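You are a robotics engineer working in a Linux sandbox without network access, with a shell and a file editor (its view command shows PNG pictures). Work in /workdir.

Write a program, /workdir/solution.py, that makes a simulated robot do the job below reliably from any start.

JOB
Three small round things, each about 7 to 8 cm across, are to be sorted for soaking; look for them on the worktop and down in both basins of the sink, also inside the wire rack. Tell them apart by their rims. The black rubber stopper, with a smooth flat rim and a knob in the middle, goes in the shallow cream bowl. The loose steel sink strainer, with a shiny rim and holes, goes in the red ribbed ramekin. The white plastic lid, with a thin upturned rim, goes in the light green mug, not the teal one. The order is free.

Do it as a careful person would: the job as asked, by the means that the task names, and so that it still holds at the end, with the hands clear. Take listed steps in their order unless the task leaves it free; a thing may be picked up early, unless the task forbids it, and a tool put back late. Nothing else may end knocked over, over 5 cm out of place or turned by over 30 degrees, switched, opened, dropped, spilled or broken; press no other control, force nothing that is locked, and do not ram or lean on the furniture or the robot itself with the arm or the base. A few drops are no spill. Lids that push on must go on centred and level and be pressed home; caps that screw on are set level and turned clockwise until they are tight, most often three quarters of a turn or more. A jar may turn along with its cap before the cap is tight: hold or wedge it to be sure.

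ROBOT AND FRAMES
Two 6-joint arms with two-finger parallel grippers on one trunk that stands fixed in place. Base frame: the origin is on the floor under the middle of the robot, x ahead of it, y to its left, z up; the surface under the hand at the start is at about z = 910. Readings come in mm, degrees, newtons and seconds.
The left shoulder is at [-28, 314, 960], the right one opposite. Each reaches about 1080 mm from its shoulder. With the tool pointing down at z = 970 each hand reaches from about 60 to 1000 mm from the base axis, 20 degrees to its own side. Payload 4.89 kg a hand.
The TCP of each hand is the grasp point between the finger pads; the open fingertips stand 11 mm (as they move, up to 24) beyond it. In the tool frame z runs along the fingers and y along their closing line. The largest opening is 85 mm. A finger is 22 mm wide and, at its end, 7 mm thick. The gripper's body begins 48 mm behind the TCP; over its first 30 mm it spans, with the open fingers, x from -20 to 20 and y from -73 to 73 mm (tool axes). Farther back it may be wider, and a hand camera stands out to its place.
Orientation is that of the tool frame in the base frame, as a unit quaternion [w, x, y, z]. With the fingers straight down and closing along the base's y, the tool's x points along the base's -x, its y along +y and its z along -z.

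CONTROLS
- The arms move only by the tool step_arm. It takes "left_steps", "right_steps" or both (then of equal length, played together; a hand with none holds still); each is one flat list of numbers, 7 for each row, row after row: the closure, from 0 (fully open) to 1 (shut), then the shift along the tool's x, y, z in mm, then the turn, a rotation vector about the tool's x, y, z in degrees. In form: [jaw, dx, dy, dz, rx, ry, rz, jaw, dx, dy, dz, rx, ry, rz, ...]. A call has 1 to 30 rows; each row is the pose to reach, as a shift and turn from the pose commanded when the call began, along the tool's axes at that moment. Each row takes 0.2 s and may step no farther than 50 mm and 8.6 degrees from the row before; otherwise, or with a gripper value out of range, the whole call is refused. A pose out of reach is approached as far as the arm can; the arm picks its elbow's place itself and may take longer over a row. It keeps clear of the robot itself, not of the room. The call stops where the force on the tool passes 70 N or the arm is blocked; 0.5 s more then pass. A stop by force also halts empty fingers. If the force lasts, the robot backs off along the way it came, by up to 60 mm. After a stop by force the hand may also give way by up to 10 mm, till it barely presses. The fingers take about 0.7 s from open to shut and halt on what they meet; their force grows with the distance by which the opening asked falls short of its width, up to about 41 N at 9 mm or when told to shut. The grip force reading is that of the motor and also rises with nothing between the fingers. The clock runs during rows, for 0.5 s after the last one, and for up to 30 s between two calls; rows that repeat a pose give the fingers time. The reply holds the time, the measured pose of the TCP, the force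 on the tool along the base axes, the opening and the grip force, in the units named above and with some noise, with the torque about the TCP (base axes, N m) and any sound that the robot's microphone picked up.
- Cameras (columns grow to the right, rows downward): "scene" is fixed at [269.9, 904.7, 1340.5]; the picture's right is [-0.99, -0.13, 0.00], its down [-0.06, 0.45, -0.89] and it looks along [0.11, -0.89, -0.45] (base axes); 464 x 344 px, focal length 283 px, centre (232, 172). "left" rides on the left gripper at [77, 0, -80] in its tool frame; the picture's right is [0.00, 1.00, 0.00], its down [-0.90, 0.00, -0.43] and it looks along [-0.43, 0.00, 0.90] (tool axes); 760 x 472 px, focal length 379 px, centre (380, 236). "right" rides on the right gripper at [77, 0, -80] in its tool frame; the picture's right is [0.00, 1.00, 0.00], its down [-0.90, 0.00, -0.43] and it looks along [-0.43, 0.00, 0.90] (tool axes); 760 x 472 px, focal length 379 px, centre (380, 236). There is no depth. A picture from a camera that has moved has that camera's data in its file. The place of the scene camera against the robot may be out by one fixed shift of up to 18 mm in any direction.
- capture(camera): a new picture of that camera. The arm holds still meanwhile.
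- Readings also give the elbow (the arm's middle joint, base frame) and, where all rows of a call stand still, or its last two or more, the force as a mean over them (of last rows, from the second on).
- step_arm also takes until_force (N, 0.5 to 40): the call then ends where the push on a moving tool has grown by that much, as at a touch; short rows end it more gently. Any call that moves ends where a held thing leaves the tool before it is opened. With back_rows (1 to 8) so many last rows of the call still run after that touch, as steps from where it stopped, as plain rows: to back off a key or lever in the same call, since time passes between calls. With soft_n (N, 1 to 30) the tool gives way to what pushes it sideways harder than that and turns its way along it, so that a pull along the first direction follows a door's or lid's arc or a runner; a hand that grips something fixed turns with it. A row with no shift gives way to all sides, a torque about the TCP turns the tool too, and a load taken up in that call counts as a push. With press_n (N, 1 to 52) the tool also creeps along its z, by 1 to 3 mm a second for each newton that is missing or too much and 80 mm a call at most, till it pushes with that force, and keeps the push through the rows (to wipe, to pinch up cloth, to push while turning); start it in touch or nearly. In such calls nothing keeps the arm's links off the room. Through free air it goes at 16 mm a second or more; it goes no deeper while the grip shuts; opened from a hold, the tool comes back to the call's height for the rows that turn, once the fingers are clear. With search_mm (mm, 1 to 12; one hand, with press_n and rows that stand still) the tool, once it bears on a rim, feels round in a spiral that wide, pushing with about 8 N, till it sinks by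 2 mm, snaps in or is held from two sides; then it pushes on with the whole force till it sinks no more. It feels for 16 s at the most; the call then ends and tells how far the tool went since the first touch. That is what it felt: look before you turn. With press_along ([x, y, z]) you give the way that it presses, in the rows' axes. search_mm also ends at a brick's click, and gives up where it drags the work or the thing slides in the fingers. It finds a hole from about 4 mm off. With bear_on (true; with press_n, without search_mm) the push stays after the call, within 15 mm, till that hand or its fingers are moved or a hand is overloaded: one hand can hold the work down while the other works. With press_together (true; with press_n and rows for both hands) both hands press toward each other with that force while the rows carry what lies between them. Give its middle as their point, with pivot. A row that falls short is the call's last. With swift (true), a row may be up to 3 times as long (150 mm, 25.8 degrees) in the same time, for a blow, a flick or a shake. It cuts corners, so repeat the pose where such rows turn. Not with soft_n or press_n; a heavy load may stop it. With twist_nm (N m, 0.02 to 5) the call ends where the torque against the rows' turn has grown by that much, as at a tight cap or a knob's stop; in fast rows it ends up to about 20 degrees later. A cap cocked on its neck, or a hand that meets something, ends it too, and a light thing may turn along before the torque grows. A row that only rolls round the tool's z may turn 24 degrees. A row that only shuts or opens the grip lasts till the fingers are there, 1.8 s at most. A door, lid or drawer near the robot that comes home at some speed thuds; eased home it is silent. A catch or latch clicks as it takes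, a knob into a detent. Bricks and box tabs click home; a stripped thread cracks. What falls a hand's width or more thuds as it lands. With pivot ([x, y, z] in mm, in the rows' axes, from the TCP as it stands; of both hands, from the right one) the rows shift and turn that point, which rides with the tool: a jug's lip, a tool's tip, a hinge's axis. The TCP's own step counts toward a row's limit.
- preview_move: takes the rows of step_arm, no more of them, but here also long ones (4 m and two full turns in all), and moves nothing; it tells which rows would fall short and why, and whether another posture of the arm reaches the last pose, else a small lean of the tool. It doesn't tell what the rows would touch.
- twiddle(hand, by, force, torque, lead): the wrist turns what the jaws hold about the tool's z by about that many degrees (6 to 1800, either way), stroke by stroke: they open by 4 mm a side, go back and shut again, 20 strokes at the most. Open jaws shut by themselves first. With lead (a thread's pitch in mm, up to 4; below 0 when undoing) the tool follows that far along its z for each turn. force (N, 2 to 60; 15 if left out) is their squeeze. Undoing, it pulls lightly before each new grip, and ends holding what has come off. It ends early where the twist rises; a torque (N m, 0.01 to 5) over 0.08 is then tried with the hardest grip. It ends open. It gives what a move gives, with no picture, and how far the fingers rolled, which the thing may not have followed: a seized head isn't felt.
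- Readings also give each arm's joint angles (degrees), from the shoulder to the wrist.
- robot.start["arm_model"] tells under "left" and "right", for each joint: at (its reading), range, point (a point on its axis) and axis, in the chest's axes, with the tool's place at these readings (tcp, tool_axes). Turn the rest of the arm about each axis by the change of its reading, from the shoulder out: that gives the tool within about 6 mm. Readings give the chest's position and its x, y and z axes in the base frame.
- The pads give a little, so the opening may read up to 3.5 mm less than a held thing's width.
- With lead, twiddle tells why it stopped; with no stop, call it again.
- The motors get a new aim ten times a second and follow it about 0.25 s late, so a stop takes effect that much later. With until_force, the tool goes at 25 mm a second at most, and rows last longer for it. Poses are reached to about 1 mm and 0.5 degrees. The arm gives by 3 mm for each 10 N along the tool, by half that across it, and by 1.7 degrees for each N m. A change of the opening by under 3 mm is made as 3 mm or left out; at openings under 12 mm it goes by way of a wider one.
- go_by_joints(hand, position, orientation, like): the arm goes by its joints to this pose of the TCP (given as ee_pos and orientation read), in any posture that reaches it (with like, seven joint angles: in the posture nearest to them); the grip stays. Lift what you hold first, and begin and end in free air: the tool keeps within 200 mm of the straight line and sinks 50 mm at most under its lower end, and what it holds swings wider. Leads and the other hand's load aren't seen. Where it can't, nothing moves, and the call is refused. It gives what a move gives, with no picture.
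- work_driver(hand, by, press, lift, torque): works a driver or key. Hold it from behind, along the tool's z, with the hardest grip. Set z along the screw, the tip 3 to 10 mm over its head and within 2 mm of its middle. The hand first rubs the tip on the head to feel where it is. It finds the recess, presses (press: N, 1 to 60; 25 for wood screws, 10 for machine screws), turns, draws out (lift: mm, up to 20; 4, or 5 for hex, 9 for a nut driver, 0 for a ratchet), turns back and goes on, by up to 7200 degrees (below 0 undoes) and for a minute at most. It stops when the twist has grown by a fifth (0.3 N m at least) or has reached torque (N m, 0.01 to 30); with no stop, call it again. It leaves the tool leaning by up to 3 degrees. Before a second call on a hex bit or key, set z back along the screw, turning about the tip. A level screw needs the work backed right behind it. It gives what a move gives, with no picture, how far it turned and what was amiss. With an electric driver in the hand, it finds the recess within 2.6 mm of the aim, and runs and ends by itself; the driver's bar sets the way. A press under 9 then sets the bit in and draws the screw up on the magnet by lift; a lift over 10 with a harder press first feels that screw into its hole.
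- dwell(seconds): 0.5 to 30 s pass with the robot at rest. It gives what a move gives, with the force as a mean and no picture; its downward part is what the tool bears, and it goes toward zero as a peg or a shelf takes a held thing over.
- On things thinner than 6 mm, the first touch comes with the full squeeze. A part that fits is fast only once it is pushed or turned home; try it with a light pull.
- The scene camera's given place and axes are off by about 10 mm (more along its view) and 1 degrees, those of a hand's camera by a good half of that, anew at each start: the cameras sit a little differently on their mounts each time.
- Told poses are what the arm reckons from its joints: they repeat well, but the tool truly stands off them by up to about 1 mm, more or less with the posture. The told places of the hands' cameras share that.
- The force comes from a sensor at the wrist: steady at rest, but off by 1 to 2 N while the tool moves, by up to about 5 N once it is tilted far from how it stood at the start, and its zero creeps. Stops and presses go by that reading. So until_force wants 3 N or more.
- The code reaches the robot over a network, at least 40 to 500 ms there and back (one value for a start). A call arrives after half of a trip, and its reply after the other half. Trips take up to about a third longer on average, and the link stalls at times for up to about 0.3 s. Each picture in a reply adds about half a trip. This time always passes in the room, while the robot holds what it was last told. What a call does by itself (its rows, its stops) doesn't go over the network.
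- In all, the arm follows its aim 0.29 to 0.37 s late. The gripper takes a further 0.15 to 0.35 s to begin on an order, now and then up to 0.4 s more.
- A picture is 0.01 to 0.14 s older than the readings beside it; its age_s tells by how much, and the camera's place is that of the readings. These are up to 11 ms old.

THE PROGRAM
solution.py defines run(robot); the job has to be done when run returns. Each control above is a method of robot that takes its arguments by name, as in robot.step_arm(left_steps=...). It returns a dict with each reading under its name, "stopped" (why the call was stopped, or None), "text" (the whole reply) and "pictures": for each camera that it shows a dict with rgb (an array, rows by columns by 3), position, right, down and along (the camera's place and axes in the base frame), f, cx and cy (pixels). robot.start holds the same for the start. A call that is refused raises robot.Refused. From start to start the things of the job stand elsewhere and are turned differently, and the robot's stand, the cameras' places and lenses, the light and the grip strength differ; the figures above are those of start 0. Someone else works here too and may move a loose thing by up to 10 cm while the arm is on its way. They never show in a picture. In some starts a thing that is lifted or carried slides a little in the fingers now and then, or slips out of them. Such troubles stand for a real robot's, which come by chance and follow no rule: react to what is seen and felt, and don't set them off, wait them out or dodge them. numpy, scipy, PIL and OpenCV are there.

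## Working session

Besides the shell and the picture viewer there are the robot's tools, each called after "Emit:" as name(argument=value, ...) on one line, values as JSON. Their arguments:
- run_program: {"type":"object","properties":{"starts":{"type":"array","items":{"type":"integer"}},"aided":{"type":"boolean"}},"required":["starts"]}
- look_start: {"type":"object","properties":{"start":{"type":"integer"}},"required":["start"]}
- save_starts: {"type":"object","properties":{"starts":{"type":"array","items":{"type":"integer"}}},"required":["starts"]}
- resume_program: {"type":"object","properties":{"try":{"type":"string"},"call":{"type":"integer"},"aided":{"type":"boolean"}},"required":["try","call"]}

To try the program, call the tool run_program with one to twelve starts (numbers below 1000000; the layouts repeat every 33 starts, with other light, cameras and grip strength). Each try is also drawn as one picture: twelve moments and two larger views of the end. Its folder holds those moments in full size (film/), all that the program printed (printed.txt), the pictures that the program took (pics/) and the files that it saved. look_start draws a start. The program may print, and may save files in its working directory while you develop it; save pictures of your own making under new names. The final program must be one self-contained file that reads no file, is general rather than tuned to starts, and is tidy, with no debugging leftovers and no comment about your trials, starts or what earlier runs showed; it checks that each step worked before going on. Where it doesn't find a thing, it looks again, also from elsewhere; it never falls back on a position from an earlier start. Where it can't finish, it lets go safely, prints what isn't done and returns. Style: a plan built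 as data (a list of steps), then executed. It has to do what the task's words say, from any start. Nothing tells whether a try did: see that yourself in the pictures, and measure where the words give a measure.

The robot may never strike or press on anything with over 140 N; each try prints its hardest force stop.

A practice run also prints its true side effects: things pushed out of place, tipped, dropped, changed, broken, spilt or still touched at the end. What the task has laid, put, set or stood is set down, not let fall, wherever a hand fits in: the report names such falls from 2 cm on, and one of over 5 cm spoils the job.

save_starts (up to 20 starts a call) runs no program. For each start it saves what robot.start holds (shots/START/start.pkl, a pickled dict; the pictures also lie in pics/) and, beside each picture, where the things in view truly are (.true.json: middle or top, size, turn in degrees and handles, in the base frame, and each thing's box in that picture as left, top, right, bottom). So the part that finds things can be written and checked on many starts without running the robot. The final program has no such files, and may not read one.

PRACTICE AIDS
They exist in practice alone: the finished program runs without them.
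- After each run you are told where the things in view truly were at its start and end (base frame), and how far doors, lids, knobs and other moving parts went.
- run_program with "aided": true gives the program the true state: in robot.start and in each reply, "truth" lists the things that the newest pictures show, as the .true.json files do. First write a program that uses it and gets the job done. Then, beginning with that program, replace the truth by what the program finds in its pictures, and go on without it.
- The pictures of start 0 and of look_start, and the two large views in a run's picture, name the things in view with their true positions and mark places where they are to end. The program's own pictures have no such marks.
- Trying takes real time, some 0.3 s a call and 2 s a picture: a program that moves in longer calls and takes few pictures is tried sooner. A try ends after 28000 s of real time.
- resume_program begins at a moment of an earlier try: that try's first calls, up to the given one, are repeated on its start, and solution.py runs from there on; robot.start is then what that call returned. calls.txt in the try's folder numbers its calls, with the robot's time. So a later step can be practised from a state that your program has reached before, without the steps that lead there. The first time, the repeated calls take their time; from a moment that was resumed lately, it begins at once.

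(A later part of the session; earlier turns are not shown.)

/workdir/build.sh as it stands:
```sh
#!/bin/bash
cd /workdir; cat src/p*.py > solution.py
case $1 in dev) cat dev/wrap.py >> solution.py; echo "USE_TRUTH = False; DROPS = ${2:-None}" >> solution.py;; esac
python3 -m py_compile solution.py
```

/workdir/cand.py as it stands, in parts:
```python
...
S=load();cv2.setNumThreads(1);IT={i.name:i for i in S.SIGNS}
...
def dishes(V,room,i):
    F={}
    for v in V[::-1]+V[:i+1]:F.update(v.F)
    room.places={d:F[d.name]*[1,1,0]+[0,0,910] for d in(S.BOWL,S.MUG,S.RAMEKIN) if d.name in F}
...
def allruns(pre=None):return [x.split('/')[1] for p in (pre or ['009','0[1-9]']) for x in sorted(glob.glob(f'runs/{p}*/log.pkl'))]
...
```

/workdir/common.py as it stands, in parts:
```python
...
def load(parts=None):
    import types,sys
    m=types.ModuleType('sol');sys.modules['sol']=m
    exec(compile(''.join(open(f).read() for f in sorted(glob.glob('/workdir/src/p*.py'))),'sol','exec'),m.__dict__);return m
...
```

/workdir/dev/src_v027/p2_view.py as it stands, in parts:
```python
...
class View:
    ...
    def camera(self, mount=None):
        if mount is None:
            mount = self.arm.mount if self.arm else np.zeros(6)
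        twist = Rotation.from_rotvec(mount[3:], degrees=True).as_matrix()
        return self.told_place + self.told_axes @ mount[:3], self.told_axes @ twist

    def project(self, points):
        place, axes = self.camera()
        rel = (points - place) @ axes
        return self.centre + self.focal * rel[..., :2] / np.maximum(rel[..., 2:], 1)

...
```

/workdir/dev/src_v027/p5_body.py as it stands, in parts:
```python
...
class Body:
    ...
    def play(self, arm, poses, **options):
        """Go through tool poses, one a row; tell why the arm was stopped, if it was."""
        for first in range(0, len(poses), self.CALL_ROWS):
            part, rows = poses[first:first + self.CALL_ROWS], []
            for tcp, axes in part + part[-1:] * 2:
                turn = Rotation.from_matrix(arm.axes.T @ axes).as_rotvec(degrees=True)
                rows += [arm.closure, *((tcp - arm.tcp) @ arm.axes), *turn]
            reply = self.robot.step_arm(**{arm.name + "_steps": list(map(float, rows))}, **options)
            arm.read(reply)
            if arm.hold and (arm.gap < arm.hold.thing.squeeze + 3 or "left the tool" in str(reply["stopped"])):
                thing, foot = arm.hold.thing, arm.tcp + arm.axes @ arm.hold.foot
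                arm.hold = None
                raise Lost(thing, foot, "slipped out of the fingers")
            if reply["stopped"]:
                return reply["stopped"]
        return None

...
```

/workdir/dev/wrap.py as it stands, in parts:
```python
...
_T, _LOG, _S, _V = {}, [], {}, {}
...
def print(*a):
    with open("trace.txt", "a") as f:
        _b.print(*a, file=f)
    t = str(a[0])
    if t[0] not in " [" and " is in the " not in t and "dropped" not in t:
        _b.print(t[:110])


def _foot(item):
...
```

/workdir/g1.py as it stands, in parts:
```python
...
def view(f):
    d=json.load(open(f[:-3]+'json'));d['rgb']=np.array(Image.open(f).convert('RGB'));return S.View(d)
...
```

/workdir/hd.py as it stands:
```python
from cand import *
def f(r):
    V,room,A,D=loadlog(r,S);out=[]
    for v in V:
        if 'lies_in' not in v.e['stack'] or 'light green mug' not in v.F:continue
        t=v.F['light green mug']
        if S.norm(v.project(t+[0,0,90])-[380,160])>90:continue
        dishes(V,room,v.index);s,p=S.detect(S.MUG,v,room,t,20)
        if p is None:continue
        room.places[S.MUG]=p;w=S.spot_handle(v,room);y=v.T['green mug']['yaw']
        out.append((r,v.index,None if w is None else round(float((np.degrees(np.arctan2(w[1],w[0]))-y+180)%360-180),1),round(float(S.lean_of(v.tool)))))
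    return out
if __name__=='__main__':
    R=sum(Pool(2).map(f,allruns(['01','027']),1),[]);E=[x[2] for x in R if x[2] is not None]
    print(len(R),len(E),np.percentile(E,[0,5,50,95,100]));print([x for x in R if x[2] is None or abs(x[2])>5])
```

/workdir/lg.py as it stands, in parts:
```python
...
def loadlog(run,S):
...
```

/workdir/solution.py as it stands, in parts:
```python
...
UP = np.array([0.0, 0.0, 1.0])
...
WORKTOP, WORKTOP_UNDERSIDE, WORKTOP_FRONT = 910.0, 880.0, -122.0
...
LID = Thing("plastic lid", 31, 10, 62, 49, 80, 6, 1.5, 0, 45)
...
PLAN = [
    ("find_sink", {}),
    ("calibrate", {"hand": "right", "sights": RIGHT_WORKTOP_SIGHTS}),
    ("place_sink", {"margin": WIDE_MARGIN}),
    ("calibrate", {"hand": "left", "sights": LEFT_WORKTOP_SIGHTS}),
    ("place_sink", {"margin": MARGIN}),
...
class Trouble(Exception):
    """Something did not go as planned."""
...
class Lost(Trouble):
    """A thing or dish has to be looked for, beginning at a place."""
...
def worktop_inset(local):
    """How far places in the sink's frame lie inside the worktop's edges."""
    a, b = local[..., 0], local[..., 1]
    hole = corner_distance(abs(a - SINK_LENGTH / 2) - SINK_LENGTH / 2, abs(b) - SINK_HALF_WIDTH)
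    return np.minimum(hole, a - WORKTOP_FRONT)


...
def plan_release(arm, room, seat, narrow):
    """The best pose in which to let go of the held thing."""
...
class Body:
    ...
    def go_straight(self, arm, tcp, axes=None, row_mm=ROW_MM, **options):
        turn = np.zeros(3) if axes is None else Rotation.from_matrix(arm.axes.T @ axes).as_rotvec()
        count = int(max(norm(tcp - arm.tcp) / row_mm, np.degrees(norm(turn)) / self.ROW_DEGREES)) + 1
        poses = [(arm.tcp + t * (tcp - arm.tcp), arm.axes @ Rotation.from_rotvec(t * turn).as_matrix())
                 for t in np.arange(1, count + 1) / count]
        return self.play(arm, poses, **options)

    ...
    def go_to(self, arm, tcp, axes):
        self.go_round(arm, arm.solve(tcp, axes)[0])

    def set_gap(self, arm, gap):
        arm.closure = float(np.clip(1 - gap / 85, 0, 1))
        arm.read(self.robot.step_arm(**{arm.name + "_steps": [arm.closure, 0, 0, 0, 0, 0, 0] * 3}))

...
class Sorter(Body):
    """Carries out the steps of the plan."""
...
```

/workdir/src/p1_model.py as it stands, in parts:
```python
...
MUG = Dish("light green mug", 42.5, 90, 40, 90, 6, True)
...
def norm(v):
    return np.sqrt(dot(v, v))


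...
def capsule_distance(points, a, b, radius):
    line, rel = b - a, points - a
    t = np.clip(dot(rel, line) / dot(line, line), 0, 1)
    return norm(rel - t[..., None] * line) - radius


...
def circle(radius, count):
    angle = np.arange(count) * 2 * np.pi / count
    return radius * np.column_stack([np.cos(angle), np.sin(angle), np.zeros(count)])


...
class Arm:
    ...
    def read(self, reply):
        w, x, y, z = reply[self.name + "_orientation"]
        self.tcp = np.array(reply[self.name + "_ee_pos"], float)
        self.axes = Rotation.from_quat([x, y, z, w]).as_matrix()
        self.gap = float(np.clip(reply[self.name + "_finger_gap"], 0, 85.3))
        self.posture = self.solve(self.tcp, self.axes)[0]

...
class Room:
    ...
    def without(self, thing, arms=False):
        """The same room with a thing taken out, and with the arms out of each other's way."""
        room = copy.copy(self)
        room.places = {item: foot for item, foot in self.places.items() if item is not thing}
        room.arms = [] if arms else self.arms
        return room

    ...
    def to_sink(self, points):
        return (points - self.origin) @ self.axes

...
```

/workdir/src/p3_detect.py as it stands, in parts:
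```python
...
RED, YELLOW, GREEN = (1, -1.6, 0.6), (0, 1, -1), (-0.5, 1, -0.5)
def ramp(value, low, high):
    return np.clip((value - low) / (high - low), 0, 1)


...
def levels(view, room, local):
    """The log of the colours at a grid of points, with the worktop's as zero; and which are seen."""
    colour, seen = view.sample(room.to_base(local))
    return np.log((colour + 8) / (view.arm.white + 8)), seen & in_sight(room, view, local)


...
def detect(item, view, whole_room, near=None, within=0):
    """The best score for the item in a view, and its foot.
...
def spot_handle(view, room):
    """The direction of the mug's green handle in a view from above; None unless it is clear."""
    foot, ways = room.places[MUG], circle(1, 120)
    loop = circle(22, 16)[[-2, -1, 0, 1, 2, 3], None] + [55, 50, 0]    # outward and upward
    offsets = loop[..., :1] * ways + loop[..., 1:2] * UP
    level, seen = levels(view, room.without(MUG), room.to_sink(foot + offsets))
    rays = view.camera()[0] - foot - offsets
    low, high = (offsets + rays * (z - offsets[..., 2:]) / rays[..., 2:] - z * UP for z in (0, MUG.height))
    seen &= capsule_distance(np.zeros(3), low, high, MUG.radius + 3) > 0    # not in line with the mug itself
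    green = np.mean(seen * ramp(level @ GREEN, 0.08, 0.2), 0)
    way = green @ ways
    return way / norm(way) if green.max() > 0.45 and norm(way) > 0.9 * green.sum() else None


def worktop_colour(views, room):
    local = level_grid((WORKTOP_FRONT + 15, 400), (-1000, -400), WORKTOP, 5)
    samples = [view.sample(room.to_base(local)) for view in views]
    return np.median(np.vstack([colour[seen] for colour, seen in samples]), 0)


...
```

```bash
cd /workdir && cat > hd2.py <<'EOF'
from cand import *
import numpy as np
def prof(view,room):
    foot, ways = room.places[S.MUG], S.circle(1, 120)
    loop = S.circle(22, 16)[[-2, -1, 0, 1, 2, 3], None] + [55, 50, 0]
    offsets = loop[..., :1] * ways + loop[..., 1:2] * S.UP
    level, seen = S.levels(view, room.without(S.MUG), room.to_sink(foot + offsets))
    rays = view.camera()[0] - foot - offsets
    low, high = (offsets + rays * (z - offsets[..., 2:]) / rays[..., 2:] - z * S.UP for z in (0, S.MUG.height))
    seen2 = S.capsule_distance(np.zeros(3), low, high, S.MUG.radius + 3) > 0
    return level@S.GREEN,seen,seen2
def f(r):
    V,room,A,D=loadlog(r,S);out=[]
    for v in V:
        if 'lies_in' not in v.e['stack'] or 'light green mug' not in v.F:continue
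        t=v.F['light green mug']
        if S.norm(v.project(t+[0,0,90])-[380,160])>90:continue
        dishes(V,room,v.index);s,p=S.detect(S.MUG,v,room,t,20)
        if p is None:continue
        room.places[S.MUG]=p;w=S.spot_handle(v,room);y=v.T['green mug']['yaw']
        out.append((r,v.index,w is None,y,*prof(v,room)))
    return out
if __name__=='__main__':
    R=sum(Pool(2).map(f,allruns(['01','027']),1),[])
    pickle.dump(R,open('hd2.pkl','wb'))
    np.set_printoptions(precision=2,suppress=True,linewidth=200)
    for r,i,none,y,g,s,s2 in R:
        k=int(round(y/3))%120
        if none:
            gg=np.mean(s*s2*S.ramp(g,.08,.2),0)
            print(r,i,g[:,k],(s&s2)[:,k].astype(int),round(gg.max(),2),gg.argmax()-k,round(S.norm(gg@S.circle(1,120))/max(gg.sum(),1e-9),2))
EOF
python3 hd2.py
```

```text
011_start5 17 [0.45 0.4  0.29 0.22 0.38 0.45] [1 1 1 1 1 1] 1.0 0 0.21
011_start5 26 [0.41 0.4  0.3  0.22 0.38 0.45] [1 1 1 1 1 1] 1.0 0 0.18
011_start7 19 [0.27 0.43 0.4  0.33 0.44 0.43] [1 1 1 1 1 1] 1.0 -1 0.12
011_start7 29 [0.31 0.41 0.36 0.32 0.4  0.42] [1 1 1 1 1 1] 1.0 -1 0.19
012_start19 26 [0.37 0.37 0.3  0.27 0.35 0.39] [1 1 1 1 1 1] 1.0 -1 0.88
013_start22 16 [0.37 0.34 0.32 0.31 0.35 0.38] [1 1 1 1 1 1] 1.0 -1 0.65
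013_start22 18 [0.43 0.38 0.34 0.3  0.34 0.2 ] [1 1 1 1 1 1] 1.0 -1 0.68
013_start22 27 [0.38 0.36 0.32 0.32 0.35 0.38] [1 1 1 1 1 1] 1.0 -1 0.67
013_start22 29 [0.43 0.38 0.34 0.3  0.33 0.16] [1 1 1 1 1 1] 1.0 -1 0.7
013_start22 38 [0.37 0.35 0.32 0.31 0.35 0.36] [1 1 1 1 1 1] 1.0 -1 0.84
013_start22 40 [0.41 0.38 0.33 0.3  0.33 0.16] [1 1 1 1 1 1] 1.0 -1 0.64
013_start22 49 [0.37 0.35 0.32 0.31 0.35 0.37] [1 1 1 1 1 1] 1.0 -1 0.72
013_start22 51 [0.43 0.37 0.33 0.3  0.34 0.16] [1 1 1 1 1 1] 1.0 -1 0.64
013_start28 18 [0.4  0.19 0.33 0.34 0.17 0.38] [1 1 1 1 1 1] 1.0 1 0.22
013_start28 26 [0.4  0.15 0.32 0.32 0.15 0.38] [1 1 1 1 1 1] 1.0 -2 0.22
014_start7 25 [0.35 0.41 0.32 0.29 0.39 0.42] [1 1 1 1 1 1] 1.0 -1 0.13
014_start7 82 [0.32 0.42 0.32 0.29 0.43 0.44] [1 1 1 1 1 1] 1.0 -1 0.12
015_start28 17 [0.39 0.15 0.33 0.33 0.21 0.38] [1 1 1 1 1 1] 1.0 -2 0.13
015_start28 34 [0.41 0.2  0.34 0.34 0.17 0.39] [1 1 1 1 1 1] 1.0 1 0.22
015_start7 17 [0.33 0.44 0.36 0.31 0.4  0.42] [1 1 1 1 1 1] 1.0 -1 0.14
015_start7 290 [0.3  0.44 0.34 0.3  0.41 0.45] [1 1 1 1 1 1] 1.0 -1 0.19
018_start19 18 [0.37 0.35 0.28 0.27 0.35 0.37] [1 1 1 1 1 1] 1.0 0 0.88
018_start19 116 [0.39 0.37 0.3  0.28 0.36 0.38] [1 1 1 1 1 1] 1.0 -1 0.84
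```

```bash
cd /workdir && cat > hd3.py <<'EOF'
import pickle,numpy as np
from cand import S
R=pickle.load(open('hd2.pkl','rb'))
np.set_printoptions(precision=2,suppress=True,linewidth=220)
for r,i,none,y,g,s,s2 in R:
    if none and (r,i) in (('011_start5',17),('013_start28',18),('013_start22',16),('018_start19',116)):
        k=int(round(y/3))%120
        print(r,i);print(np.roll(np.median(g,0),-k+4)[::2])
for lo,hi in((.08,.2),(.12,.24),(.15,.3),(.2,.3)):
  for mode in (0,1):
    E=[];N=0
    for r,i,none,y,g,s,s2 in R:
        seen=s&s2
        if mode: g=g-np.maximum(np.roll(g,6,1),np.roll(g,-6,1))
        gg=np.mean(seen*S.ramp(g,lo,hi),0);w=gg@S.circle(1,120)
        if gg.max()>.45 and S.norm(w)>.9*gg.sum():E.append((np.degrees(np.arctan2(w[1],w[0]))-y+180)%360-180)
        else:N+=1
    print(lo,hi,mode,len(E),N,np.percentile(E,[0,5,50,95,100]))
EOF
python3 hd3.py
```

```text
011_start5 17
[ 0.01  0.34  0.39  0.01 -0.   -0.01 -0.01 -0.   -0.01 -0.01 -0.01 -0.02 -0.02 -0.02 -0.02 -0.02 -0.01 -0.01 -0.01 -0.    0.   -0.    0.01  0.01  0.    0.01  0.01  0.02  0.05  0.07  0.09  0.11  0.17  0.15  0.13  0.11
  0.07  0.05  0.05  0.05  0.03  0.03  0.01  0.01  0.    0.    0.01  0.   -0.   -0.    0.    0.    0.    0.    0.    0.01  0.    0.01  0.01  0.01]
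013_start22 16
[ 0.    0.22  0.35  0.06  0.01  0.02  0.02  0.02  0.02  0.02  0.02  0.02  0.02  0.02  0.01  0.02  0.02  0.01  0.01  0.01  0.01  0.01  0.01  0.01  0.01  0.01  0.01  0.01  0.01  0.01  0.01  0.01  0.01  0.01  0.02  0.03
  0.03  0.04  0.03  0.03  0.06  0.03  0.02  0.02  0.01  0.    0.    0.   -0.    0.   -0.   -0.   -0.   -0.    0.    0.    0.   -0.   -0.    0.  ]
013_start28 18
[ 0.02  0.32  0.33  0.02  0.02  0.02  0.02  0.02  0.02  0.02  0.02  0.01  0.01  0.    0.01  0.01  0.    0.    0.    0.01  0.    0.    0.    0.01  0.01  0.01  0.02  0.02  0.13  0.17  0.13  0.06  0.09  0.16  0.12  0.02
  0.01  0.01  0.01  0.01  0.    0.   -0.    0.    0.    0.01  0.    0.    0.    0.    0.    0.    0.    0.    0.01  0.01  0.01  0.01  0.01  0.02]
018_start19 116
[-0.    0.07  0.36  0.1   0.    0.   -0.    0.01  0.01  0.01  0.01  0.01  0.02  0.02  0.02  0.03  0.05  0.05  0.07  0.07  0.08  0.09  0.08  0.07  0.06  0.05  0.03  0.02  0.02  0.    0.01  0.02  0.01  0.    0.    0.
  0.    0.    0.    0.    0.   -0.    0.    0.01  0.01  0.    0.01  0.01  0.01  0.01  0.01  0.02  0.01  0.01  0.01  0.01  0.01  0.    0.01 -0.  ]
0.08 0.2 0 120 23 [-2.16 -0.84  0.01  1.03  5.11]
0.08 0.2 1 127 16 [-2.11 -0.75 -0.06  1.09  1.68]
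0.12 0.24 0 124 19 [-2.17 -0.82 -0.1   1.27  1.58]
0.12 0.24 1 135 8 [-2.35 -0.99 -0.16  1.29  1.75]
0.15 0.3 0 129 14 [-2.95 -1.35 -0.17  1.5   1.93]
0.15 0.3 1 138 5 [-2.12 -1.43 -0.22  1.49  2.04]
0.2 0.3 0 133 10 [-2.58 -1.65 -0.17  1.75  2.19]
0.2 0.3 1 141 2 [-2.53 -1.53 -0.19  1.69  2.35]
```

```bash
cd /workdir && cat > hd3.py <<'EOF'
import pickle,numpy as np
from cand import S
R=pickle.load(open('hd2.pkl','rb'))
E=[];N=[];M=[];O=[]
for r,i,none,y,g,s,s2 in R:
    p=np.median(s*s2*g,0);k=int(round(y/3))%120
    M.append(p.max());O.append(np.roll(p,-k)[8:-8].max())
    gg=S.ramp(p,.2,.3);w=gg@S.circle(1,120)
    if S.norm(w)>max(.9*gg.sum(),.5):E.append((np.degrees(np.arctan2(w[1],w[0]))-y+180)%360-180)
    else:N.append((r,i))
print(len(E),N,np.percentile(E,[0,5,50,95,100]),np.percentile(M,[0,5,50]),np.percentile(O,[50,95,100]))
EOF
python3 hd3.py
```

```text
143 [] [-2.87854525 -1.54987612 -0.1260663   1.87691148  2.76328488] [0.28801607 0.34212532 0.37568282] [0.04021528 0.16151064 0.20239976]
```

```bash
cd /workdir && python3 - <<'EOF'
p='src/p3_detect.py';s=open(p).read()
old=s[s.index("    green = np.mean(seen * ramp(level @ GREEN, 0.08, 0.2), 0)"):s.index("def worktop_colour")]
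new='''    green = ramp(np.median(seen * (level @ GREEN), 0), 0.2, 0.3)
    way = green @ ways
    return way / norm(way) if norm(way) > max(0.9 * green.sum(), 0.5) else None


'''
open(p,'w').write(s.replace(old,new))
EOF
./build.sh && python3 hd.py; cat dev/wrap.py
```

```text
143 143 [-2.9  -1.59 -0.1   1.9   2.8 ]
[]


# ================================================================ practice wrapper
import pickle as _pickle, time as _time
_run = run
_NAMES = {"upturned sink stopper": "sink stopper", "sink stopper": "sink stopper", "sink strainer": "sink strainer", "plastic lid": "plastic lid", "cream bowl": "cream bowl", "red ramekin": "ramekin", "light green mug": "green mug"}
_T, _LOG, _S, _V = {}, [], {}, {}
import builtins as _b


def print(*a):
    with open("trace.txt", "a") as f:
        _b.print(*a, file=f)
    t = str(a[0])
    if t[0] not in " [" and " is in the " not in t and "dropped" not in t:
        _b.print(t[:110])


def _foot(item):
    t = _T.get(_NAMES[item.name])
    if t is None:
        return None
    p = np.array(list(t["centre"][:2]) + [t["foot_top_z"][0]], float)
    if item is MUG:
        a = np.radians(t["yaw"]); p[:2] -= 18.5 * np.array([np.cos(a), np.sin(a)])
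    return p


class _Robot:
    def __init__(s, r):
        s.r, s.start, s.Refused, s.n, s.last = r, r.start, r.Refused, 0, r.start
        for t in r.start.get("truth") or []:
            _T[t["name"]] = t

    def __getattr__(s, name):
        def call(**k):
            r = getattr(s.r, name)(**k); s.n += 1; s.last = {**s.last, **r}
            for t in r.get("truth") or []:
                _T[t["name"]] = t
            if r.get("stopped") and "as much as was asked" not in r["stopped"]:
                print("   call", s.n, "STOPPED", r["stopped"], r["left_finger_gap"], r["right_finger_gap"])
            return r
        return call


def run(robot):
    global detect, inside_contrast
    np.set_printoptions(precision=1, suppress=True, linewidth=200)
    rb = _Robot(robot)
    look = Body.look

    def logged(self, arm):
        import inspect
        v = look(self, arm); _S["b"] = self
        st = [f for f in inspect.stack(0)[1:7]]
        _LOG.append(dict(pic=rb.last["pictures"][arm.name], hand=arm.name, tcp=arm.tcp, axes=arm.axes, gap=arm.gap, call=rb.n,
                         hold=arm.hold and (arm.hold.thing.name, arm.hold.foot, arm.hold.axes), truth=rb.last.get("truth"),
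                         stack=[f.function for f in st], places={i.name: p for i, p in self.room.places.items()}))
        v.index = len(_LOG) - 1
        if arm.hold and rb.last.get("truth"):
            t = _T[_NAMES[arm.hold.thing.name]]; h = arm.hold
            mid = arm.tcp + arm.axes @ (h.foot + h.axes[:, 2] * h.thing.height / 2)
            print("      in hand off", (np.array(t["centre"]) - mid) @ arm.axes, "tilt", t.get("tilt"), "model", round(float(np.degrees(np.arccos(min(1, arm.axes[2] @ h.axes[:, 2])))), 1))
        return v
    Body.look = logged
    real = detect

    def det(item, view, room, near=None, within=0):
        if USE_TRUTH:
            p = _foot(item)
            if p is None:
                return 0, None
            p[2] = room.zone_floor(p)
            return 1, p
        sc, p = real(item, view, room, near, within)
        if near is not None or sc >= SIGNS[item].least:
            t = _foot(item)
            print(f"      pic {view.index} {item.name} {sc:.2f}", p, "" if t is None or p is None else f"err {p - t} at {room.to_sink(t).round()} tilt {_T[_NAMES[item.name]].get('tilt')}")
        return sc, p
    detect = det
    inside = inside_contrast

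    def ins(thing, dish, view, room):
        t = _foot(thing) is not None and _foot(dish) is not None and norm((_foot(thing) - _foot(dish))[:2]) < dish.radius - 10
        r = inside(thing, dish, view, room)
        print("      inside", thing.name, round(float(r), 2), "truth", t)
        if _T:
            _V[thing.name] = (bool(t), round(float(r), 1), _T.get(_NAMES[thing.name], {}).get("tilt"))
        return r
    inside_contrast = ins
    for name in ("calibrate", "place_sink", "survey", "map_room", "search", "look_for", "choose_leg", "take", "let_go", "put_in", "put_down", "lies_in", "feel_towards", "set_gap", "clear_hands"):
        def wrap(name=name, f=getattr(Sorter, name)):
            def g(self, *a, **k):
                t, r = _time.process_time(), "raised"
                try:
                    r = f(self, *a, **k)
                    return r
                finally:
                    arm = a[0] if a and isinstance(a[0], Arm) else None
                    x = ""
                    if arm: x = f"{arm.name} tcp {arm.tcp} lean {lean_of(arm.axes):.0f} gap {arm.gap} F {rb.last[arm.name + '_wrist_force']}"
                    if name == "feel_towards": x += f" aim {a[1]}"
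                    if name == "calibrate": x = self.arms[k["hand"]].mount
                    if name == "place_sink": x = self.room.sink * [1, 1, 57.3]
                    if name == "choose_leg" and r != "raised": r = (r[0].name, r[1])
                    print(f"[{rb.n} t{rb.last['time']:.0f} cpu{_time.process_time() - t:.0f}] {name}", [i.name for i in a if isinstance(i, (Thing, Dish))], x, "" if r is None else f"-> {r}")
            return g
        setattr(Sorter, name, wrap())
    if DROPS:
        global ATTEMPTS
        ATTEMPTS = 16
        play, left, rng = Body.play, dict(zip((LID, STOPPER, STRAINER), DROPS)), np.random.default_rng()

        def dropping(self, arm, poses, **o):
            k = rng.geometric(1 / 22) - 1
            if not (arm.hold and not o and left.get(arm.hold.thing) and k < len(poses)):
                return play(self, arm, poses, **o)
            h, self.CALL_ROWS = arm.hold, 20
            left[h.thing] -= 1
            if k > 12:
                play(self, arm, poses[:k - 8]); poses, k = poses[k - 8:], 8
            part, rows = (poses + poses[-1:] * 6)[:k + 6], []
            for n, (tcp, axes) in enumerate(part):
                rows += [arm.closure if n < k else max(0, 1 - (h.thing.width + 12) / 85), *((tcp - arm.tcp) @ arm.axes), *Rotation.from_matrix(arm.axes.T @ axes).as_rotvec(degrees=True)]
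            arm.read(self.robot.step_arm(**{arm.name + "_steps": list(map(float, rows))}))
            del self.CALL_ROWS
            arm.hold, arm.closure = None, rows[-7]
            print("  DROP", h.thing.name, self.room.to_sink(part[k + 2][0] + part[k + 2][1] @ h.foot).round())
            raise Lost(h.thing, arm.tcp + arm.axes @ h.foot, "dropped")
        Body.play = dropping
    try:
        _run(rb)
    finally:
        _b.print(list(_V.values()))
        b = _S.get("b") or Body(robot)
        for e in _LOG:
            e["pic"] = dict(e["pic"], rgb=cv2.imencode(".png", e["pic"]["rgb"])[1])
        _pickle.dump(dict(log=_LOG, mount={h: a.mount for h, a in b.arms.items()}, sink=b.room.sink, rack=None if b.room.rack_load is None else b.room.rack_load.astype(np.float16),
                          start={k: v for k, v in robot.start.items() if k != "pictures"}), open("log.pkl", "wb"))
```

```bash
cd /workdir && cat > dev/beside.py <<'EOF'


PLAN[:] = [s for s in PLAN if not (s[0]=="sort" and s[1]["thing"] is not LID) and s[0]!="review"]
_put_in, _left, _rng = Sorter.put_in, [2], np.random.default_rng()


def _beside(self, arm, dish):
    if not _left[0]:
        return _put_in(self, arm, dish)
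    _left[0] -= 1
    yaw = np.radians(_T["green mug"]["yaw"])
    for _ in range(60):
        a = yaw + _rng.uniform(0.8, 2 * np.pi - 0.8)
        spot = _foot(MUG) * [1, 1, 0] + [0, 0, WORKTOP + 4] + _rng.uniform(77, 84) * np.array([np.cos(a), np.sin(a), 0])
        if worktop_inset(self.room.to_sink(spot)) < 40 or any(norm((spot - p)[:2]) < i.radius + 36 for i, p in self.room.places.items() if i is not MUG):
            continue
        self.room.handle_way = np.array([np.cos(yaw), np.sin(yaw), 0])
        for up in (0, 25, 60):
            try:
                reach = plan_release(arm, self.room, spot + up * UP, False)
                self.go_to(arm, reach.tcp + reach.way_out, reach.axes)
            except NoWay:
                continue
            self.go_straight(arm, reach.tcp, None, 10)
            arm.hold = None
            self.set_gap(arm, 72)
            self.go_straight(arm, reach.tcp + reach.way_out, None, 15)
            self.room.handle_way = None
            print("BESIDE", round(np.degrees(a - yaw)), up)
            raise Lost(LID, spot, "dropped")
    return _put_in(self, arm, dish)


Sorter.put_in = _beside
EOF
./build.sh dev && cat dev/beside.py >> solution.py && python3 -m py_compile solution.py && echo ok
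```

```text
ok
```

Emit:
run_program(starts=[4019,4101,4104,4107,4110,4113,4116,4123], aided=true)

```text
start 4019: the program ran to its end; ended at 246 s after 79 calls; force stops 0; side effects: none; picture: runs/028_start4019/film.png
truly, at the start (base frame, mm): sink stopper middle [640.0, 380.0, 650.0], turned 53.0 degrees; cream bowl middle [676.0, -235.0, 932.0], turned -27.0 degrees; sink strainer middle [687.0, 23.0, 671.0], turned -90.0 degrees; ramekin middle [337.0, -511.0, 933.0], turned 103.0 degrees; plastic lid middle [504.0, -447.0, 915.0], turned -134.0 degrees; green mug middle [666.0, -519.0, 955.0], turned -91.0 degrees; serving spoon middle [511.0, -5.0, 742.0], turned -128.0 degrees
truly, at the end (base frame, mm): sink stopper middle [640.0, 380.0, 650.0], turned 53.0 degrees; cream bowl middle [676.0, -235.0, 932.0], turned -27.0 degrees; sink strainer middle [687.0, 23.0, 671.0], turned -90.0 degrees; ramekin middle [337.0, -511.0, 933.0], turned 103.0 degrees; green mug middle [666.0, -519.0, 955.0], turned -91.0 degrees
truly, parts that move: tap lever turns from 0 (shut) to 30 (open) degrees: -0 at the start, -0 to -0 on the way, -0 at the end; temperature collar turns from 0 (shut) to 90 (open) degrees: -0 at the start, -0 to -0 on the way, -0 at the end; tap spout turns from 0 (shut) to 60 (open) degrees: 0 at the start, 0 to 0 on the way, 0 at the end
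BESIDE
BESIDE
[(True, 1.8, 0)]

start 4101: the program ran to its end; ended at 280 s after 84 calls; force stops 0; side effects: none; picture: runs/028_start4101/film.png
truly, at the start (base frame, mm): sink stopper middle [755.0, 848.0, 650.0], turned 104.0 degrees; cream bowl middle [819.0, -64.0, 932.0], turned -87.0 degrees; sink strainer middle [738.0, 273.0, 671.0], turned -90.0 degrees; ramekin middle [442.0, -199.0, 933.0], turned -162.0 degrees; plastic lid middle [382.0, 322.0, 915.0], turned 127.0 degrees; green mug middle [606.0, -64.0, 955.0], turned 171.0 degrees; tap spout middle [880.0, 588.0, 1233.0], turned to 0.0 degrees (shut 0.0, open 60.0)
truly, at the end (base frame, mm): sink stopper middle [755.0, 848.0, 650.0], turned 104.0 degrees; cream bowl middle [819.0, -64.0, 932.0], turned -87.0 degrees; sink strainer middle [738.0, 273.0, 671.0], turned -90.0 degrees; ramekin middle [442.0, -199.0, 933.0], turned -162.0 degrees; plastic lid middle [623.0, -66.0, 922.0], turned 174.0 degrees; green mug middle [606.0, -64.0, 955.0], turned 171.0 degrees
truly, parts that move: tap spout turns from 0 (shut) to 60 (open) degrees: 0 at the start, 0 to 0 on the way, 0 at the end; dishwasher program dial turns from 0 (shut) to 240 (open) degrees: 0 at the start, 0 to 0 on the way, 0 at the end; tap lever turns from 0 (shut) to 30 (open) degrees: -0 at the start, -0 to -0 on the way, -0 at the end; soap pump slides from 0 (shut) to 13 (open) mm: -0 at the start, -0 to -0 on the way, -0 at the end
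BESIDE
BESIDE
[(True, 2.1, 0)]

start 4104: the program ran to its end; ended at 232 s after 77 calls; force stops 0; side effects: none; picture: runs/028_start4104/film.png
truly, at the start (base frame, mm): sink stopper middle [578.0, 435.0, 650.0], turned 67.0 degrees; cream bowl middle [486.0, -170.0, 932.0], turned -90.0 degrees; sink strainer middle [638.0, 73.0, 671.0], turned -90.0 degrees; ramekin middle [331.0, -394.0, 933.0], turned 28.0 degrees; plastic lid middle [307.0, -171.0, 915.0], turned 44.0 degrees; green mug middle [606.0, -396.0, 955.0], turned -146.0 degrees
truly, at the end (base frame, mm): sink stopper middle [578.0, 435.0, 650.0], turned 67.0 degrees; cream bowl middle [486.0, -170.0, 932.0], turned -90.0 degrees; sink strainer middle [638.0, 73.0, 671.0], turned -90.0 degrees; ramekin middle [331.0, -394.0, 933.0], turned 28.0 degrees; plastic lid middle [622.0, -385.0, 922.0], turned -34.0 degrees; green mug middle [606.0, -396.0, 955.0], turned -147.0 degrees
truly, parts that move: tap lever turns from 0 (shut) to 30 (open) degrees: -0 at the start, -0 to -0 on the way, -0 at the end; temperature collar turns from 0 (shut) to 90 (open) degrees: -0 at the start, -0 to -0 on the way, -0 at the end; tap spout turns from 0 (shut) to 60 (open) degrees: 0 at the start, 0 to 0 on the way, 0 at the end
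BESIDE
BESIDE
[(True, 1.3, 0)]

start 4107: the program ran to its end; ended at 257 s after 80 calls; force stops 0; side effects: none; picture: runs/028_start4107/film.png
truly, at the start (base frame, mm): sink stopper middle [776.0, 430.0, 650.0], turned 92.0 degrees; cream bowl middle [825.0, -358.0, 932.0], turned 147.0 degrees; sink strainer middle [837.0, -27.0, 671.0], turned -90.0 degrees; ramekin middle [631.0, -560.0, 933.0], turned 77.0 degrees; plastic lid middle [573.0, -228.0, 915.0], turned -128.0 degrees; green mug middle [855.0, -609.0, 955.0], turned -131.0 degrees
truly, at the end (base frame, mm): sink stopper middle [776.0, 430.0, 650.0], turned 92.0 degrees; cream bowl middle [825.0, -358.0, 932.0], turned 147.0 degrees; sink strainer middle [837.0, -27.0, 671.0], turned -90.0 degrees; ramekin middle [631.0, -560.0, 933.0], turned 77.0 degrees; green mug middle [856.0, -608.0, 955.0], turned -129.0 degrees
truly, parts that move: dishwasher program dial turns from 0 (shut) to 240 (open) degrees: 0 at the start, 0 to 0 on the way, 0 at the end; disposer button slides from 0 (shut) to 5 (open) mm: -0 at the start, -0 to -0 on the way, -0 at the end; tap lever turns from 0 (shut) to 30 (open) degrees: -0 at the start, -0 to -0 on the way, -0 at the end; temperature collar turns from 0 (shut) to 90 (open) degrees: -0 at the start, -0 to -0 on the way, -0 at the end; tap spout turns from 0 (shut) to 60 (open) degrees: 0 at the start, 0 to 0 on the way, 0 at the end; soap pump slides from 0 (shut) to 13 (open) mm: -0 at the start, -0 to -0 on the way, -0 at the end
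BESIDE
BESIDE
[(True, 1.9, 0)]

start 4110: the program ran to its end; ended at 223 s after 74 calls; force stops 0; side effects: none; picture: runs/028_start4110/film.png
truly, at the start (base frame, mm): sink stopper middle [759.0, 399.0, 650.0], turned 0.0 degrees; cream bowl middle [600.0, -138.0, 932.0], turned -90.0 degrees; sink strainer middle [687.0, 23.0, 671.0], turned -90.0 degrees; ramekin middle [445.0, -338.0, 933.0], turned -103.0 degrees; plastic lid middle [463.0, -117.0, 915.0], turned -80.0 degrees; green mug middle [588.0, -325.0, 955.0], turned 116.0 degrees
truly, at the end (base frame, mm): sink stopper middle [759.0, 399.0, 650.0], turned 0.0 degrees; cream bowl middle [600.0, -138.0, 932.0], turned -90.0 degrees; sink strainer middle [687.0, 23.0, 671.0], turned -90.0 degrees; ramekin middle [445.0, -338.0, 933.0], turned -103.0 degrees; plastic lid middle [596.0, -340.0, 922.0], turned -53.0 degrees; green mug middle [588.0, -325.0, 955.0], turned 116.0 degrees
truly, parts that move: tap lever turns from 0 (shut) to 30 (open) degrees: -0 at the start, -0 to -0 on the way, -0 at the end; tap spout turns from 0 (shut) to 60 (open) degrees: 0 at the start, 0 to 0 on the way, 0 at the end; soap pump slides from 0 (shut) to 13 (open) mm: -0 at the start, -0 to -0 on the way, -0 at the end; disposer button slides from 0 (shut) to 5 (open) mm: -0 at the start, -0 to -0 on the way, -0 at the end
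the plastic lid slipped out of the fingers
BESIDE
[(True, 1.6, 0)]

start 4113: the program ran to its end; ended at 209 s after 59 calls; force stops 0; side effects: none; picture: runs/028_start4113/film.png
truly, at the start (base frame, mm): sink stopper middle [900.0, 483.0, 650.0], turned 173.0 degrees; cream bowl middle [669.0, -273.0, 932.0], turned -86.0 degrees; sink strainer middle [787.0, -27.0, 671.0], turned -90.0 degrees; ramekin middle [604.0, -716.0, 933.0], turned -134.0 degrees; plastic lid middle [510.0, -347.0, 915.0], turned 122.0 degrees; green mug middle [699.0, -519.0, 955.0], turned -15.0 degrees
truly, at the end (base frame, mm): sink stopper middle [900.0, 483.0, 650.0], turned 173.0 degrees; cream bowl middle [669.0, -273.0, 932.0], turned -86.0 degrees; sink strainer middle [787.0, -27.0, 671.0], turned -90.0 degrees; ramekin middle [604.0, -716.0, 933.0], turned -134.0 degrees; plastic lid middle [603.0, -542.0, 915.0], turned 16.0 degrees; green mug middle [699.0, -519.0, 955.0], turned -15.0 degrees
truly, parts that move: dishwasher program dial turns from 0 (shut) to 240 (open) degrees: 0 at the start, 0 to 0 on the way, 0 at the end; tap lever turns from 0 (shut) to 30 (open) degrees: -0 at the start, -0 to -0 on the way, -0 at the end; temperature collar turns from 0 (shut) to 90 (open) degrees: -0 at the start, -0 to -0 on the way, -0 at the end; tap spout turns from 0 (shut) to 60 (open) degrees: 0 at the start, 0 to 0 on the way, 0 at the end; soap pump slides from 0 (shut) to 13 (open) mm: -0 at the start, -0 to -0 on the way, -0 at the end
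BESIDE
the plastic lid slipped out of the fingers
sort: the right arm met something: stopped in row 4 (right hand): the held thing left the tool; the commanded 
the plastic lid is NOT in the light green mug
[]

start 4116: the program ran to its end; ended at 233 s after 77 calls; force stops 1, the hardest at 78 N; side effects: none; picture: runs/028_start4116/film.png
truly, at the start (base frame, mm): sink stopper middle [716.0, 624.0, 650.0], turned -163.0 degrees; cream bowl middle [748.0, -165.0, 932.0], turned -108.0 degrees; sink strainer middle [738.0, 73.0, 671.0], turned -90.0 degrees; ramekin middle [465.0, -616.0, 933.0], turned 142.0 degrees; plastic lid middle [418.0, -79.0, 915.0], turned 174.0 degrees; green mug middle [609.0, -413.0, 955.0], turned 128.0 degrees
truly, at the end (base frame, mm): sink stopper middle [716.0, 624.0, 650.0], turned -163.0 degrees; cream bowl middle [748.0, -165.0, 932.0], turned -108.0 degrees; sink strainer middle [738.0, 73.0, 671.0], turned -90.0 degrees; ramekin middle [465.0, -616.0, 933.0], turned 142.0 degrees; green mug middle [647.0, -345.0, 955.0], turned 125.0 degrees
truly, parts that move: tap lever turns from 0 (shut) to 30 (open) degrees: -0 at the start, -0 to -0 on the way, -0 at the end; temperature collar turns from 0 (shut) to 90 (open) degrees: -0 at the start, -0 to -0 on the way, -0 at the end; tap spout turns from 0 (shut) to 60 (open) degrees: 0 at the start, 0 to 0 on the way, 0 at the end; soap pump slides from 0 (shut) to 13 (open) mm: -0 at the start, -0 to -0 on the way, -0 at the end
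BESIDE
BESIDE
[(True, 1.9, 0)]

start 4123: the program ran to its end; ended at 244 s after 77 calls; force stops 0; side effects: none; picture: runs/028_start4123/film.png
truly, at the start (base frame, mm): sink stopper middle [773.0, 424.0, 650.0], turned 123.0 degrees; cream bowl middle [823.0, -372.0, 932.0], turned 146.0 degrees; sink strainer middle [837.0, -77.0, 671.0], turned -90.0 degrees; ramekin middle [515.0, -544.0, 933.0], turned 128.0 degrees; plastic lid middle [656.0, -228.0, 915.0], turned 175.0 degrees; green mug middle [819.0, -695.0, 955.0], turned 28.0 degrees
truly, at the end (base frame, mm): sink stopper middle [773.0, 424.0, 650.0], turned 123.0 degrees; cream bowl middle [823.0, -372.0, 932.0], turned 146.0 degrees; sink strainer middle [837.0, -77.0, 671.0], turned -90.0 degrees; ramekin middle [515.0, -544.0, 933.0], turned 128.0 degrees; green mug middle [819.0, -695.0, 955.0], turned 28.0 degrees
truly, parts that move: dishwasher program dial turns from 0 (shut) to 240 (open) degrees: 0 at the start, 0 to 0 on the way, 0 at the end; tap lever turns from 0 (shut) to 30 (open) degrees: -0 at the start, -0 to -0 on the way, -0 at the end; temperature collar turns from 0 (shut) to 90 (open) degrees: -0 at the start, -0 to -0 on the way, -0 at the end; tap spout turns from 0 (shut) to 60 (open) degrees: 0 at the start, 0 to 0 on the way, 0 at the end; soap pump slides from 0 (shut) to 13 (open) mm: -0 at the start, -0 to -0 on the way, -0 at the end
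BESIDE
BESIDE
[(True, 1.8, 0)]
```

```bash
cd /workdir && tail -n 32 runs/028_start4113/trace.txt | cut -c1-260; echo; tail -n 14 runs/028_start4113/calls.txt | cut -c1-260; echo ======; grep -v "^      pic.*\(bowl\|ramekin\|stopper\|strainer\)" runs/028_start4116/trace.txt | tail -n 62 | cut -c1-240
```

```text
      pic 8 sink strainer 0.59 [787.8 -29.9 655. ] err [ 0.8 -2.9  0. ] at [ 265. -291.  655.] tilt 0
      pic 9 sink strainer 0.55 [787.  -30.3 655. ] err [ 0.  -3.3  0. ] at [ 265. -291.  655.] tilt 0
      pic 10 sink strainer 0.53 [788.6 -29.7 655. ] err [ 1.6 -2.7  0. ] at [ 265. -291.  655.] tilt 0
      pic 11 sink strainer 0.59 [788.1 -29.9 655. ] err [ 1.1 -2.9  0. ] at [ 265. -291.  655.] tilt 0
      pic 12 sink strainer 0.55 [788.4 -30.7 655. ] err [ 1.4 -3.7  0. ] at [ 265. -291.  655.] tilt 0
[32 t98 cpu57] map_room []  
[32 t98 cpu0] choose_leg ['plastic lid', 'light green mug']  -> ('right', None)
[34 t135 cpu0] set_gap [] right tcp [ 304.9 -503.3 1318. ] lean 0 gap 80.3 F [0.2, 0.6, 0.2] 
      pic 14 plastic lid 1.24 [ 508.8 -346.9  910. ] err [-1.2  0.1  0. ] at [ -12. -611.  910.] tilt 0
[37 t146 cpu0] feel_towards [] right tcp [ 508.7 -346.5  930.4] lean 0 gap 80.3 F [0.6, 0.6, 1.4] aim [ 508.8 -346.9  930.1] -> False
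[38 t148 cpu0] set_gap [] right tcp [ 508.6 -346.5  930.5] lean 0 gap 61.1 F [0.4, 0.8, 2.1] 
[39 t151 cpu1] take ['plastic lid'] right tcp [ 508.1 -346.4 1020.1] lean 0 gap 61.1 F [-0.3, 0.3, 0.7] 
[42 t158 cpu0] set_gap [] right tcp [ 615.6 -460.9  934.1] lean 5 gap 71.9 F [0.5, 0.4, 0.9] 
BESIDE 156 0
[43 t161 cpu0] put_in ['light green mug'] right tcp [ 615.5 -461.6 1024. ] lean 5 gap 71.9 F [0.2, -0.3, 0.5] -> raised
the plastic lid dropped
      pic 15 plastic lid 0.64 [ 617.5 -462.2  910. ] err [-0.5 -0.2  0. ] at [  96. -726.  910.] tilt 0
[45 t164 cpu1] look_for ['plastic lid']  -> True
      pic 16 light green mug 1.32 [ 679.8 -514.   910. ] err [-1.3  0.2  0. ] at [ 159. -778.  910.] tilt 0
[47 t168 cpu1] choose_leg ['plastic lid', 'light green mug']  -> ('right', None)
[48 t170 cpu0] set_gap [] right tcp [ 728.2 -540.8 1172. ] lean 16 gap 80.0 F [-0.3, 0.9, 1.3] 
      pic 17 plastic lid 1.07 [ 616.4 -462.   910. ] err [-1.6 -0.   0. ] at [  96. -726.  910.] tilt 0
[52 t185 cpu0] feel_towards [] right tcp [ 617.  -461.8  929.5] lean 0 gap 80.0 F [-0.1, 0.0, 1.2] aim [ 616.4 -462.   930.1] -> False
[53 t188 cpu0] set_gap [] right tcp [ 617.  -461.8  929.8] lean 0 gap 61.7 F [0.0, 0.0, 1.6] 
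[54 t190 cpu1] take ['plastic lid'] right tcp [ 616.3 -461.7 1019.9] lean 0 gap 60.8 F [0.0, -0.4, 0.4] 
[56 t201 cpu1] put_in ['light green mug'] right tcp [ 601.6 -540.9  941.4] lean 5 gap 49.3 F [-2.6, 1.3, 18.3] -> raised
the plastic lid slipped out of the fingers
   call 57 STOPPED stopped in row 4 (right hand): the held thing left the tool; the commanded pose is now the measured one 85.2 48.7
[58 t204 cpu0] look_for ['plastic lid']  -> raised
sort: the right arm met something: stopped in row 4 (right hand): the held thing left the tool; the commanded pose is now the measured one
[59 t209 cpu0] clear_hands []  
the plastic lid is NOT in the light green mug

46 167.7 s step_arm
47 168.0 s capture
48 170.5 s step_arm
49 177.7 s step_arm
50 179.8 s step_arm
51 180.0 s capture
52 185.4 s step_arm
53 187.5 s step_arm
54 190.5 s step_arm
55 196.5 s step_arm
56 200.6 s step_arm
57 202.3 s step_arm
58 204.0 s step_arm
59 209.2 s step_arm
======
[9 t23 cpu3] calibrate [] [ 4.1  1.   7.2  0.2  1.  -0.7] 
[9 t23 cpu1] place_sink [] [468.9 364.1   0.3] 
[18 t52 cpu3] calibrate [] [ 0.5 -3.3  9.5  0.5 -0.3 -0.2] 
[18 t52 cpu3] place_sink [] [470.6 366.8   0.2] 
[32 t90 cpu1] survey []  
[32 t90 cpu5] place_sink [] [470.3 366.1   0.2] 
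      pic 0 light green mug 0.75 [ 621.6 -426.8  910. ] err [1.2 0.8 0. ] at [ 148. -794.  910.] tilt 0
      pic 2 light green mug 0.79 [ 621.5 -426.4  910. ] err [1.1 1.2 0. ] at [ 148. -794.  910.] tilt 0
      pic 3 light green mug 0.73 [ 620.5 -427.   910. ] err [0.1 0.6 0. ] at [ 148. -794.  910.] tilt 0
      pic 4 light green mug 0.54 [ 621.7 -426.5  910. ] err [1.3 1.1 0. ] at [ 148. -794.  910.] tilt 0
      pic 1 plastic lid 0.64 [417.7 -79.9 910. ] err [-0.3 -0.9  0. ] at [ -54. -445.  910.] tilt 0
      pic 4 plastic lid 0.57 [417.7 -76.3 910. ] err [-0.3  2.7  0. ] at [ -54. -445.  910.] tilt 0
      pic 5 plastic lid 0.85 [417.8 -76.3 910. ] err [-0.2  2.7  0. ] at [ -54. -445.  910.] tilt 0
      pic 6 plastic lid 0.58 [417.5 -76.7 910. ] err [-0.5  2.3  0. ] at [ -54. -445.  910.] tilt 0
      pic 7 plastic lid 0.83 [417.7 -76.7 910. ] err [-0.3  2.3  0. ] at [ -54. -445.  910.] tilt 0
[32 t90 cpu54] map_room []  
[32 t90 cpu0] choose_leg ['plastic lid', 'light green mug']  -> ('right', None)
[34 t127 cpu0] set_gap [] right tcp [ 304.6 -503.7 1318.7] lean 0 gap 80.4 F [0.2, 0.1, 0.0] 
      pic 14 plastic lid 1.47 [417.4 -78.4 910. ] err [-0.6  0.6  0. ] at [ -54. -445.  910.] tilt 0
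[37 t138 cpu0] feel_towards [] right tcp [418.2 -77.7 930.4] lean 0 gap 80.1 F [0.2, 0.1, -0.1] aim [417.4 -78.4 930.1] -> False
[38 t140 cpu0] set_gap [] right tcp [418.  -77.8 930.5] lean 0 gap 62.1 F [0.3, 0.2, 1.1] 
[39 t143 cpu1] take ['plastic lid'] right tcp [ 417.7  -78.4 1020.3] lean 0 gap 62.1 F [-0.3, 0.0, -0.3] 
[42 t155 cpu0] set_gap [] right tcp [ 582.6 -499.1  934.6] lean 0 gap 72.3 F [0.3, 0.3, 0.6] 
BESIDE 114 0
[43 t157 cpu0] put_in ['light green mug'] right tcp [ 583.7 -499.1 1024.6] lean 0 gap 72.3 F [0.2, 0.2, -0.4] -> raised
the plastic lid dropped
      pic 15 plastic lid 0.80 [ 583.3 -496.9  910. ] err [0.3 1.1 0. ] at [ 110. -864.  910.] tilt 0
[45 t160 cpu1] look_for ['plastic lid']  -> True
      pic 16 light green mug 1.19 [ 620.3 -425.2  910. ] err [-0.1  2.3  0. ] at [ 148. -794.  910.] tilt 0
[47 t163 cpu1] choose_leg ['plastic lid', 'light green mug']  -> ('right', None)
[48 t166 cpu0] set_gap [] right tcp [ 648.4 -472.7 1171.8] lean 16 gap 80.4 F [0.6, -0.8, 0.8] 
      pic 17 plastic lid 0.97 [ 583.8 -496.9  910. ] err [0.8 1.1 0. ] at [ 110. -864.  910.] tilt 0
[51 t174 cpu0] feel_towards [] right tcp [ 583.4 -496.8  929.3] lean 0 gap 80.4 F [0.3, 0.1, 0.5] aim [ 583.8 -496.9  930.1] -> False
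[52 t176 cpu0] set_gap [] right tcp [ 583.4 -496.8  929.3] lean 0 gap 62.1 F [0.2, 0.0, 0.7] 
[53 t179 cpu1] take ['plastic lid'] right tcp [ 583.3 -496.6 1019.5] lean 0 gap 62.1 F [0.1, 0.6, -0.2] 
   call 55 STOPPED stopped in row 7 (right hand): the force on the tool passed its limit at 78 N (the readings are from after the stop); the commanded pose is now the measured one 85.2 62.1
[56 t187 cpu0] set_gap [] right tcp [ 745.3 -354.1 1010. ] lean 2 gap 72.3 F [-0.2, 0.4, 0.0] 
BESIDE 239 0
[57 t189 cpu1] put_in ['light green mug'] right tcp [ 738.2 -356.  1022.3] lean 2 gap 72.3 F [0.1, -0.1, -0.2] -> raised
the plastic lid dropped
      pic 18 plastic lid 0.89 [ 744.1 -354.1  910. ] err [0.1 1.9 0. ] at [ 272. -723.  910.] tilt 0
[59 t192 cpu1] look_for ['plastic lid']  -> True
[59 t192 cpu0] choose_leg ['plastic lid', 'light green mug']  -> ('right', None)
[60 t194 cpu0] set_gap [] right tcp [ 765.3 -401.3 1191.1] lean 16 gap 80.4 F [0.7, -0.4, 0.3] 
      pic 19 plastic lid 1.17 [ 743.7 -354.2  910. ] err [-0.3  1.8  0. ] at [ 272. -723.  910.] tilt 0
[63 t204 cpu0] feel_towards [] right tcp [ 743.9 -354.4  930.2] lean 0 gap 80.4 F [0.0, 0.2, 0.5] aim [ 743.7 -354.2  930.1] -> False
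[64 t206 cpu0] set_gap [] right tcp [ 743.9 -354.3  930.5] lean 0 gap 61.5 F [0.1, 0.4, 1.1] 
[65 t208 cpu1] take ['plastic lid'] right tcp [ 743.9 -354.4 1019.7] lean 0 gap 61.5 F [0.3, 0.0, -0.3] 
      in hand off [-0.  -0.2 -0.2] tilt 0 model 0.4
      pic 20 light green mug 0.73 [ 658.5 -358.2  910. ] err [0.8 2.  0. ] at [ 185. -727.  910.] tilt 0
      in hand off [-0.2 -0.6 -0. ] tilt 0 model 0.1
      pic 21 light green mug 1.18 [ 657.4 -358.3  910. ] err [-0.2  1.8  0. ] at [ 185. -727.  910.] tilt 0
[71 t220 cpu0] feel_towards [] right tcp [ 657.4 -358.3 1018.2] lean 0 gap 61.5 F [0.5, 0.0, 1.2] aim [ 657.6 -358.4 1006.6] -> True
[73 t223 cpu0] set_gap [] right tcp [ 657.3 -358.3 1020.5] lean 0 gap 80.4 F [0.3, 0.1, 0.4] 
[74 t226 cpu0] let_go [] right tcp [ 657.2 -359.  1110.5] lean 0 gap 80.4 F [0.1, -0.2, 0.0] -> True
[74 t226 cpu1] put_in ['light green mug'] right tcp [ 657.2 -359.  1110.5] lean 0 gap 80.4 F [0.1, -0.2, 0.0] 
      pic 22 light green mug 1.29 [ 657.3 -358.4  910. ] err [-0.3  1.8  0. ] at [ 185. -727.  910.] tilt 0
      inside plastic lid 1.87 truth True
[76 t228 cpu0] lies_in ['plastic lid', 'light green mug']  -> True
[77 t233 cpu0] clear_hands []  
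the plastic lid is in the light green mug
```

```bash
cd /workdir && python3 - <<'EOF'
p='src/p5_body.py';s=open(p).read()
old=s[s.index('            if arm.hold and (arm.gap < arm.hold.thing.squeeze + 3 or "left'):s.index('            if reply["stopped"]:\n')]
new='''            dropped = "left the tool" in str(reply["stopped"])
            if arm.hold and (dropped or arm.gap < arm.hold.thing.squeeze + 3):
                thing, foot = arm.hold.thing, arm.tcp + arm.axes @ arm.hold.foot
                arm.hold = None
                raise Lost(thing, foot, "slipped out of the fingers")
            if dropped:
                raise Trouble(f"what slipped has only now left the {arm.name} hand")
'''
open(p,'w').write(s.replace(old,new))
EOF
./build.sh dev && cat dev/beside.py >> solution.py && python3 -m py_compile solution.py && echo ok
```

```text
ok
```

Emit:
resume_program(try="028_start4113", call=0, aided=true)

```text
refused: call: 1 to 59 in that try
```

```bash
cd /workdir && ./build.sh dev "(2,1,1)" && python3 -m py_compile solution.py && echo ok
```

```text
ok
```

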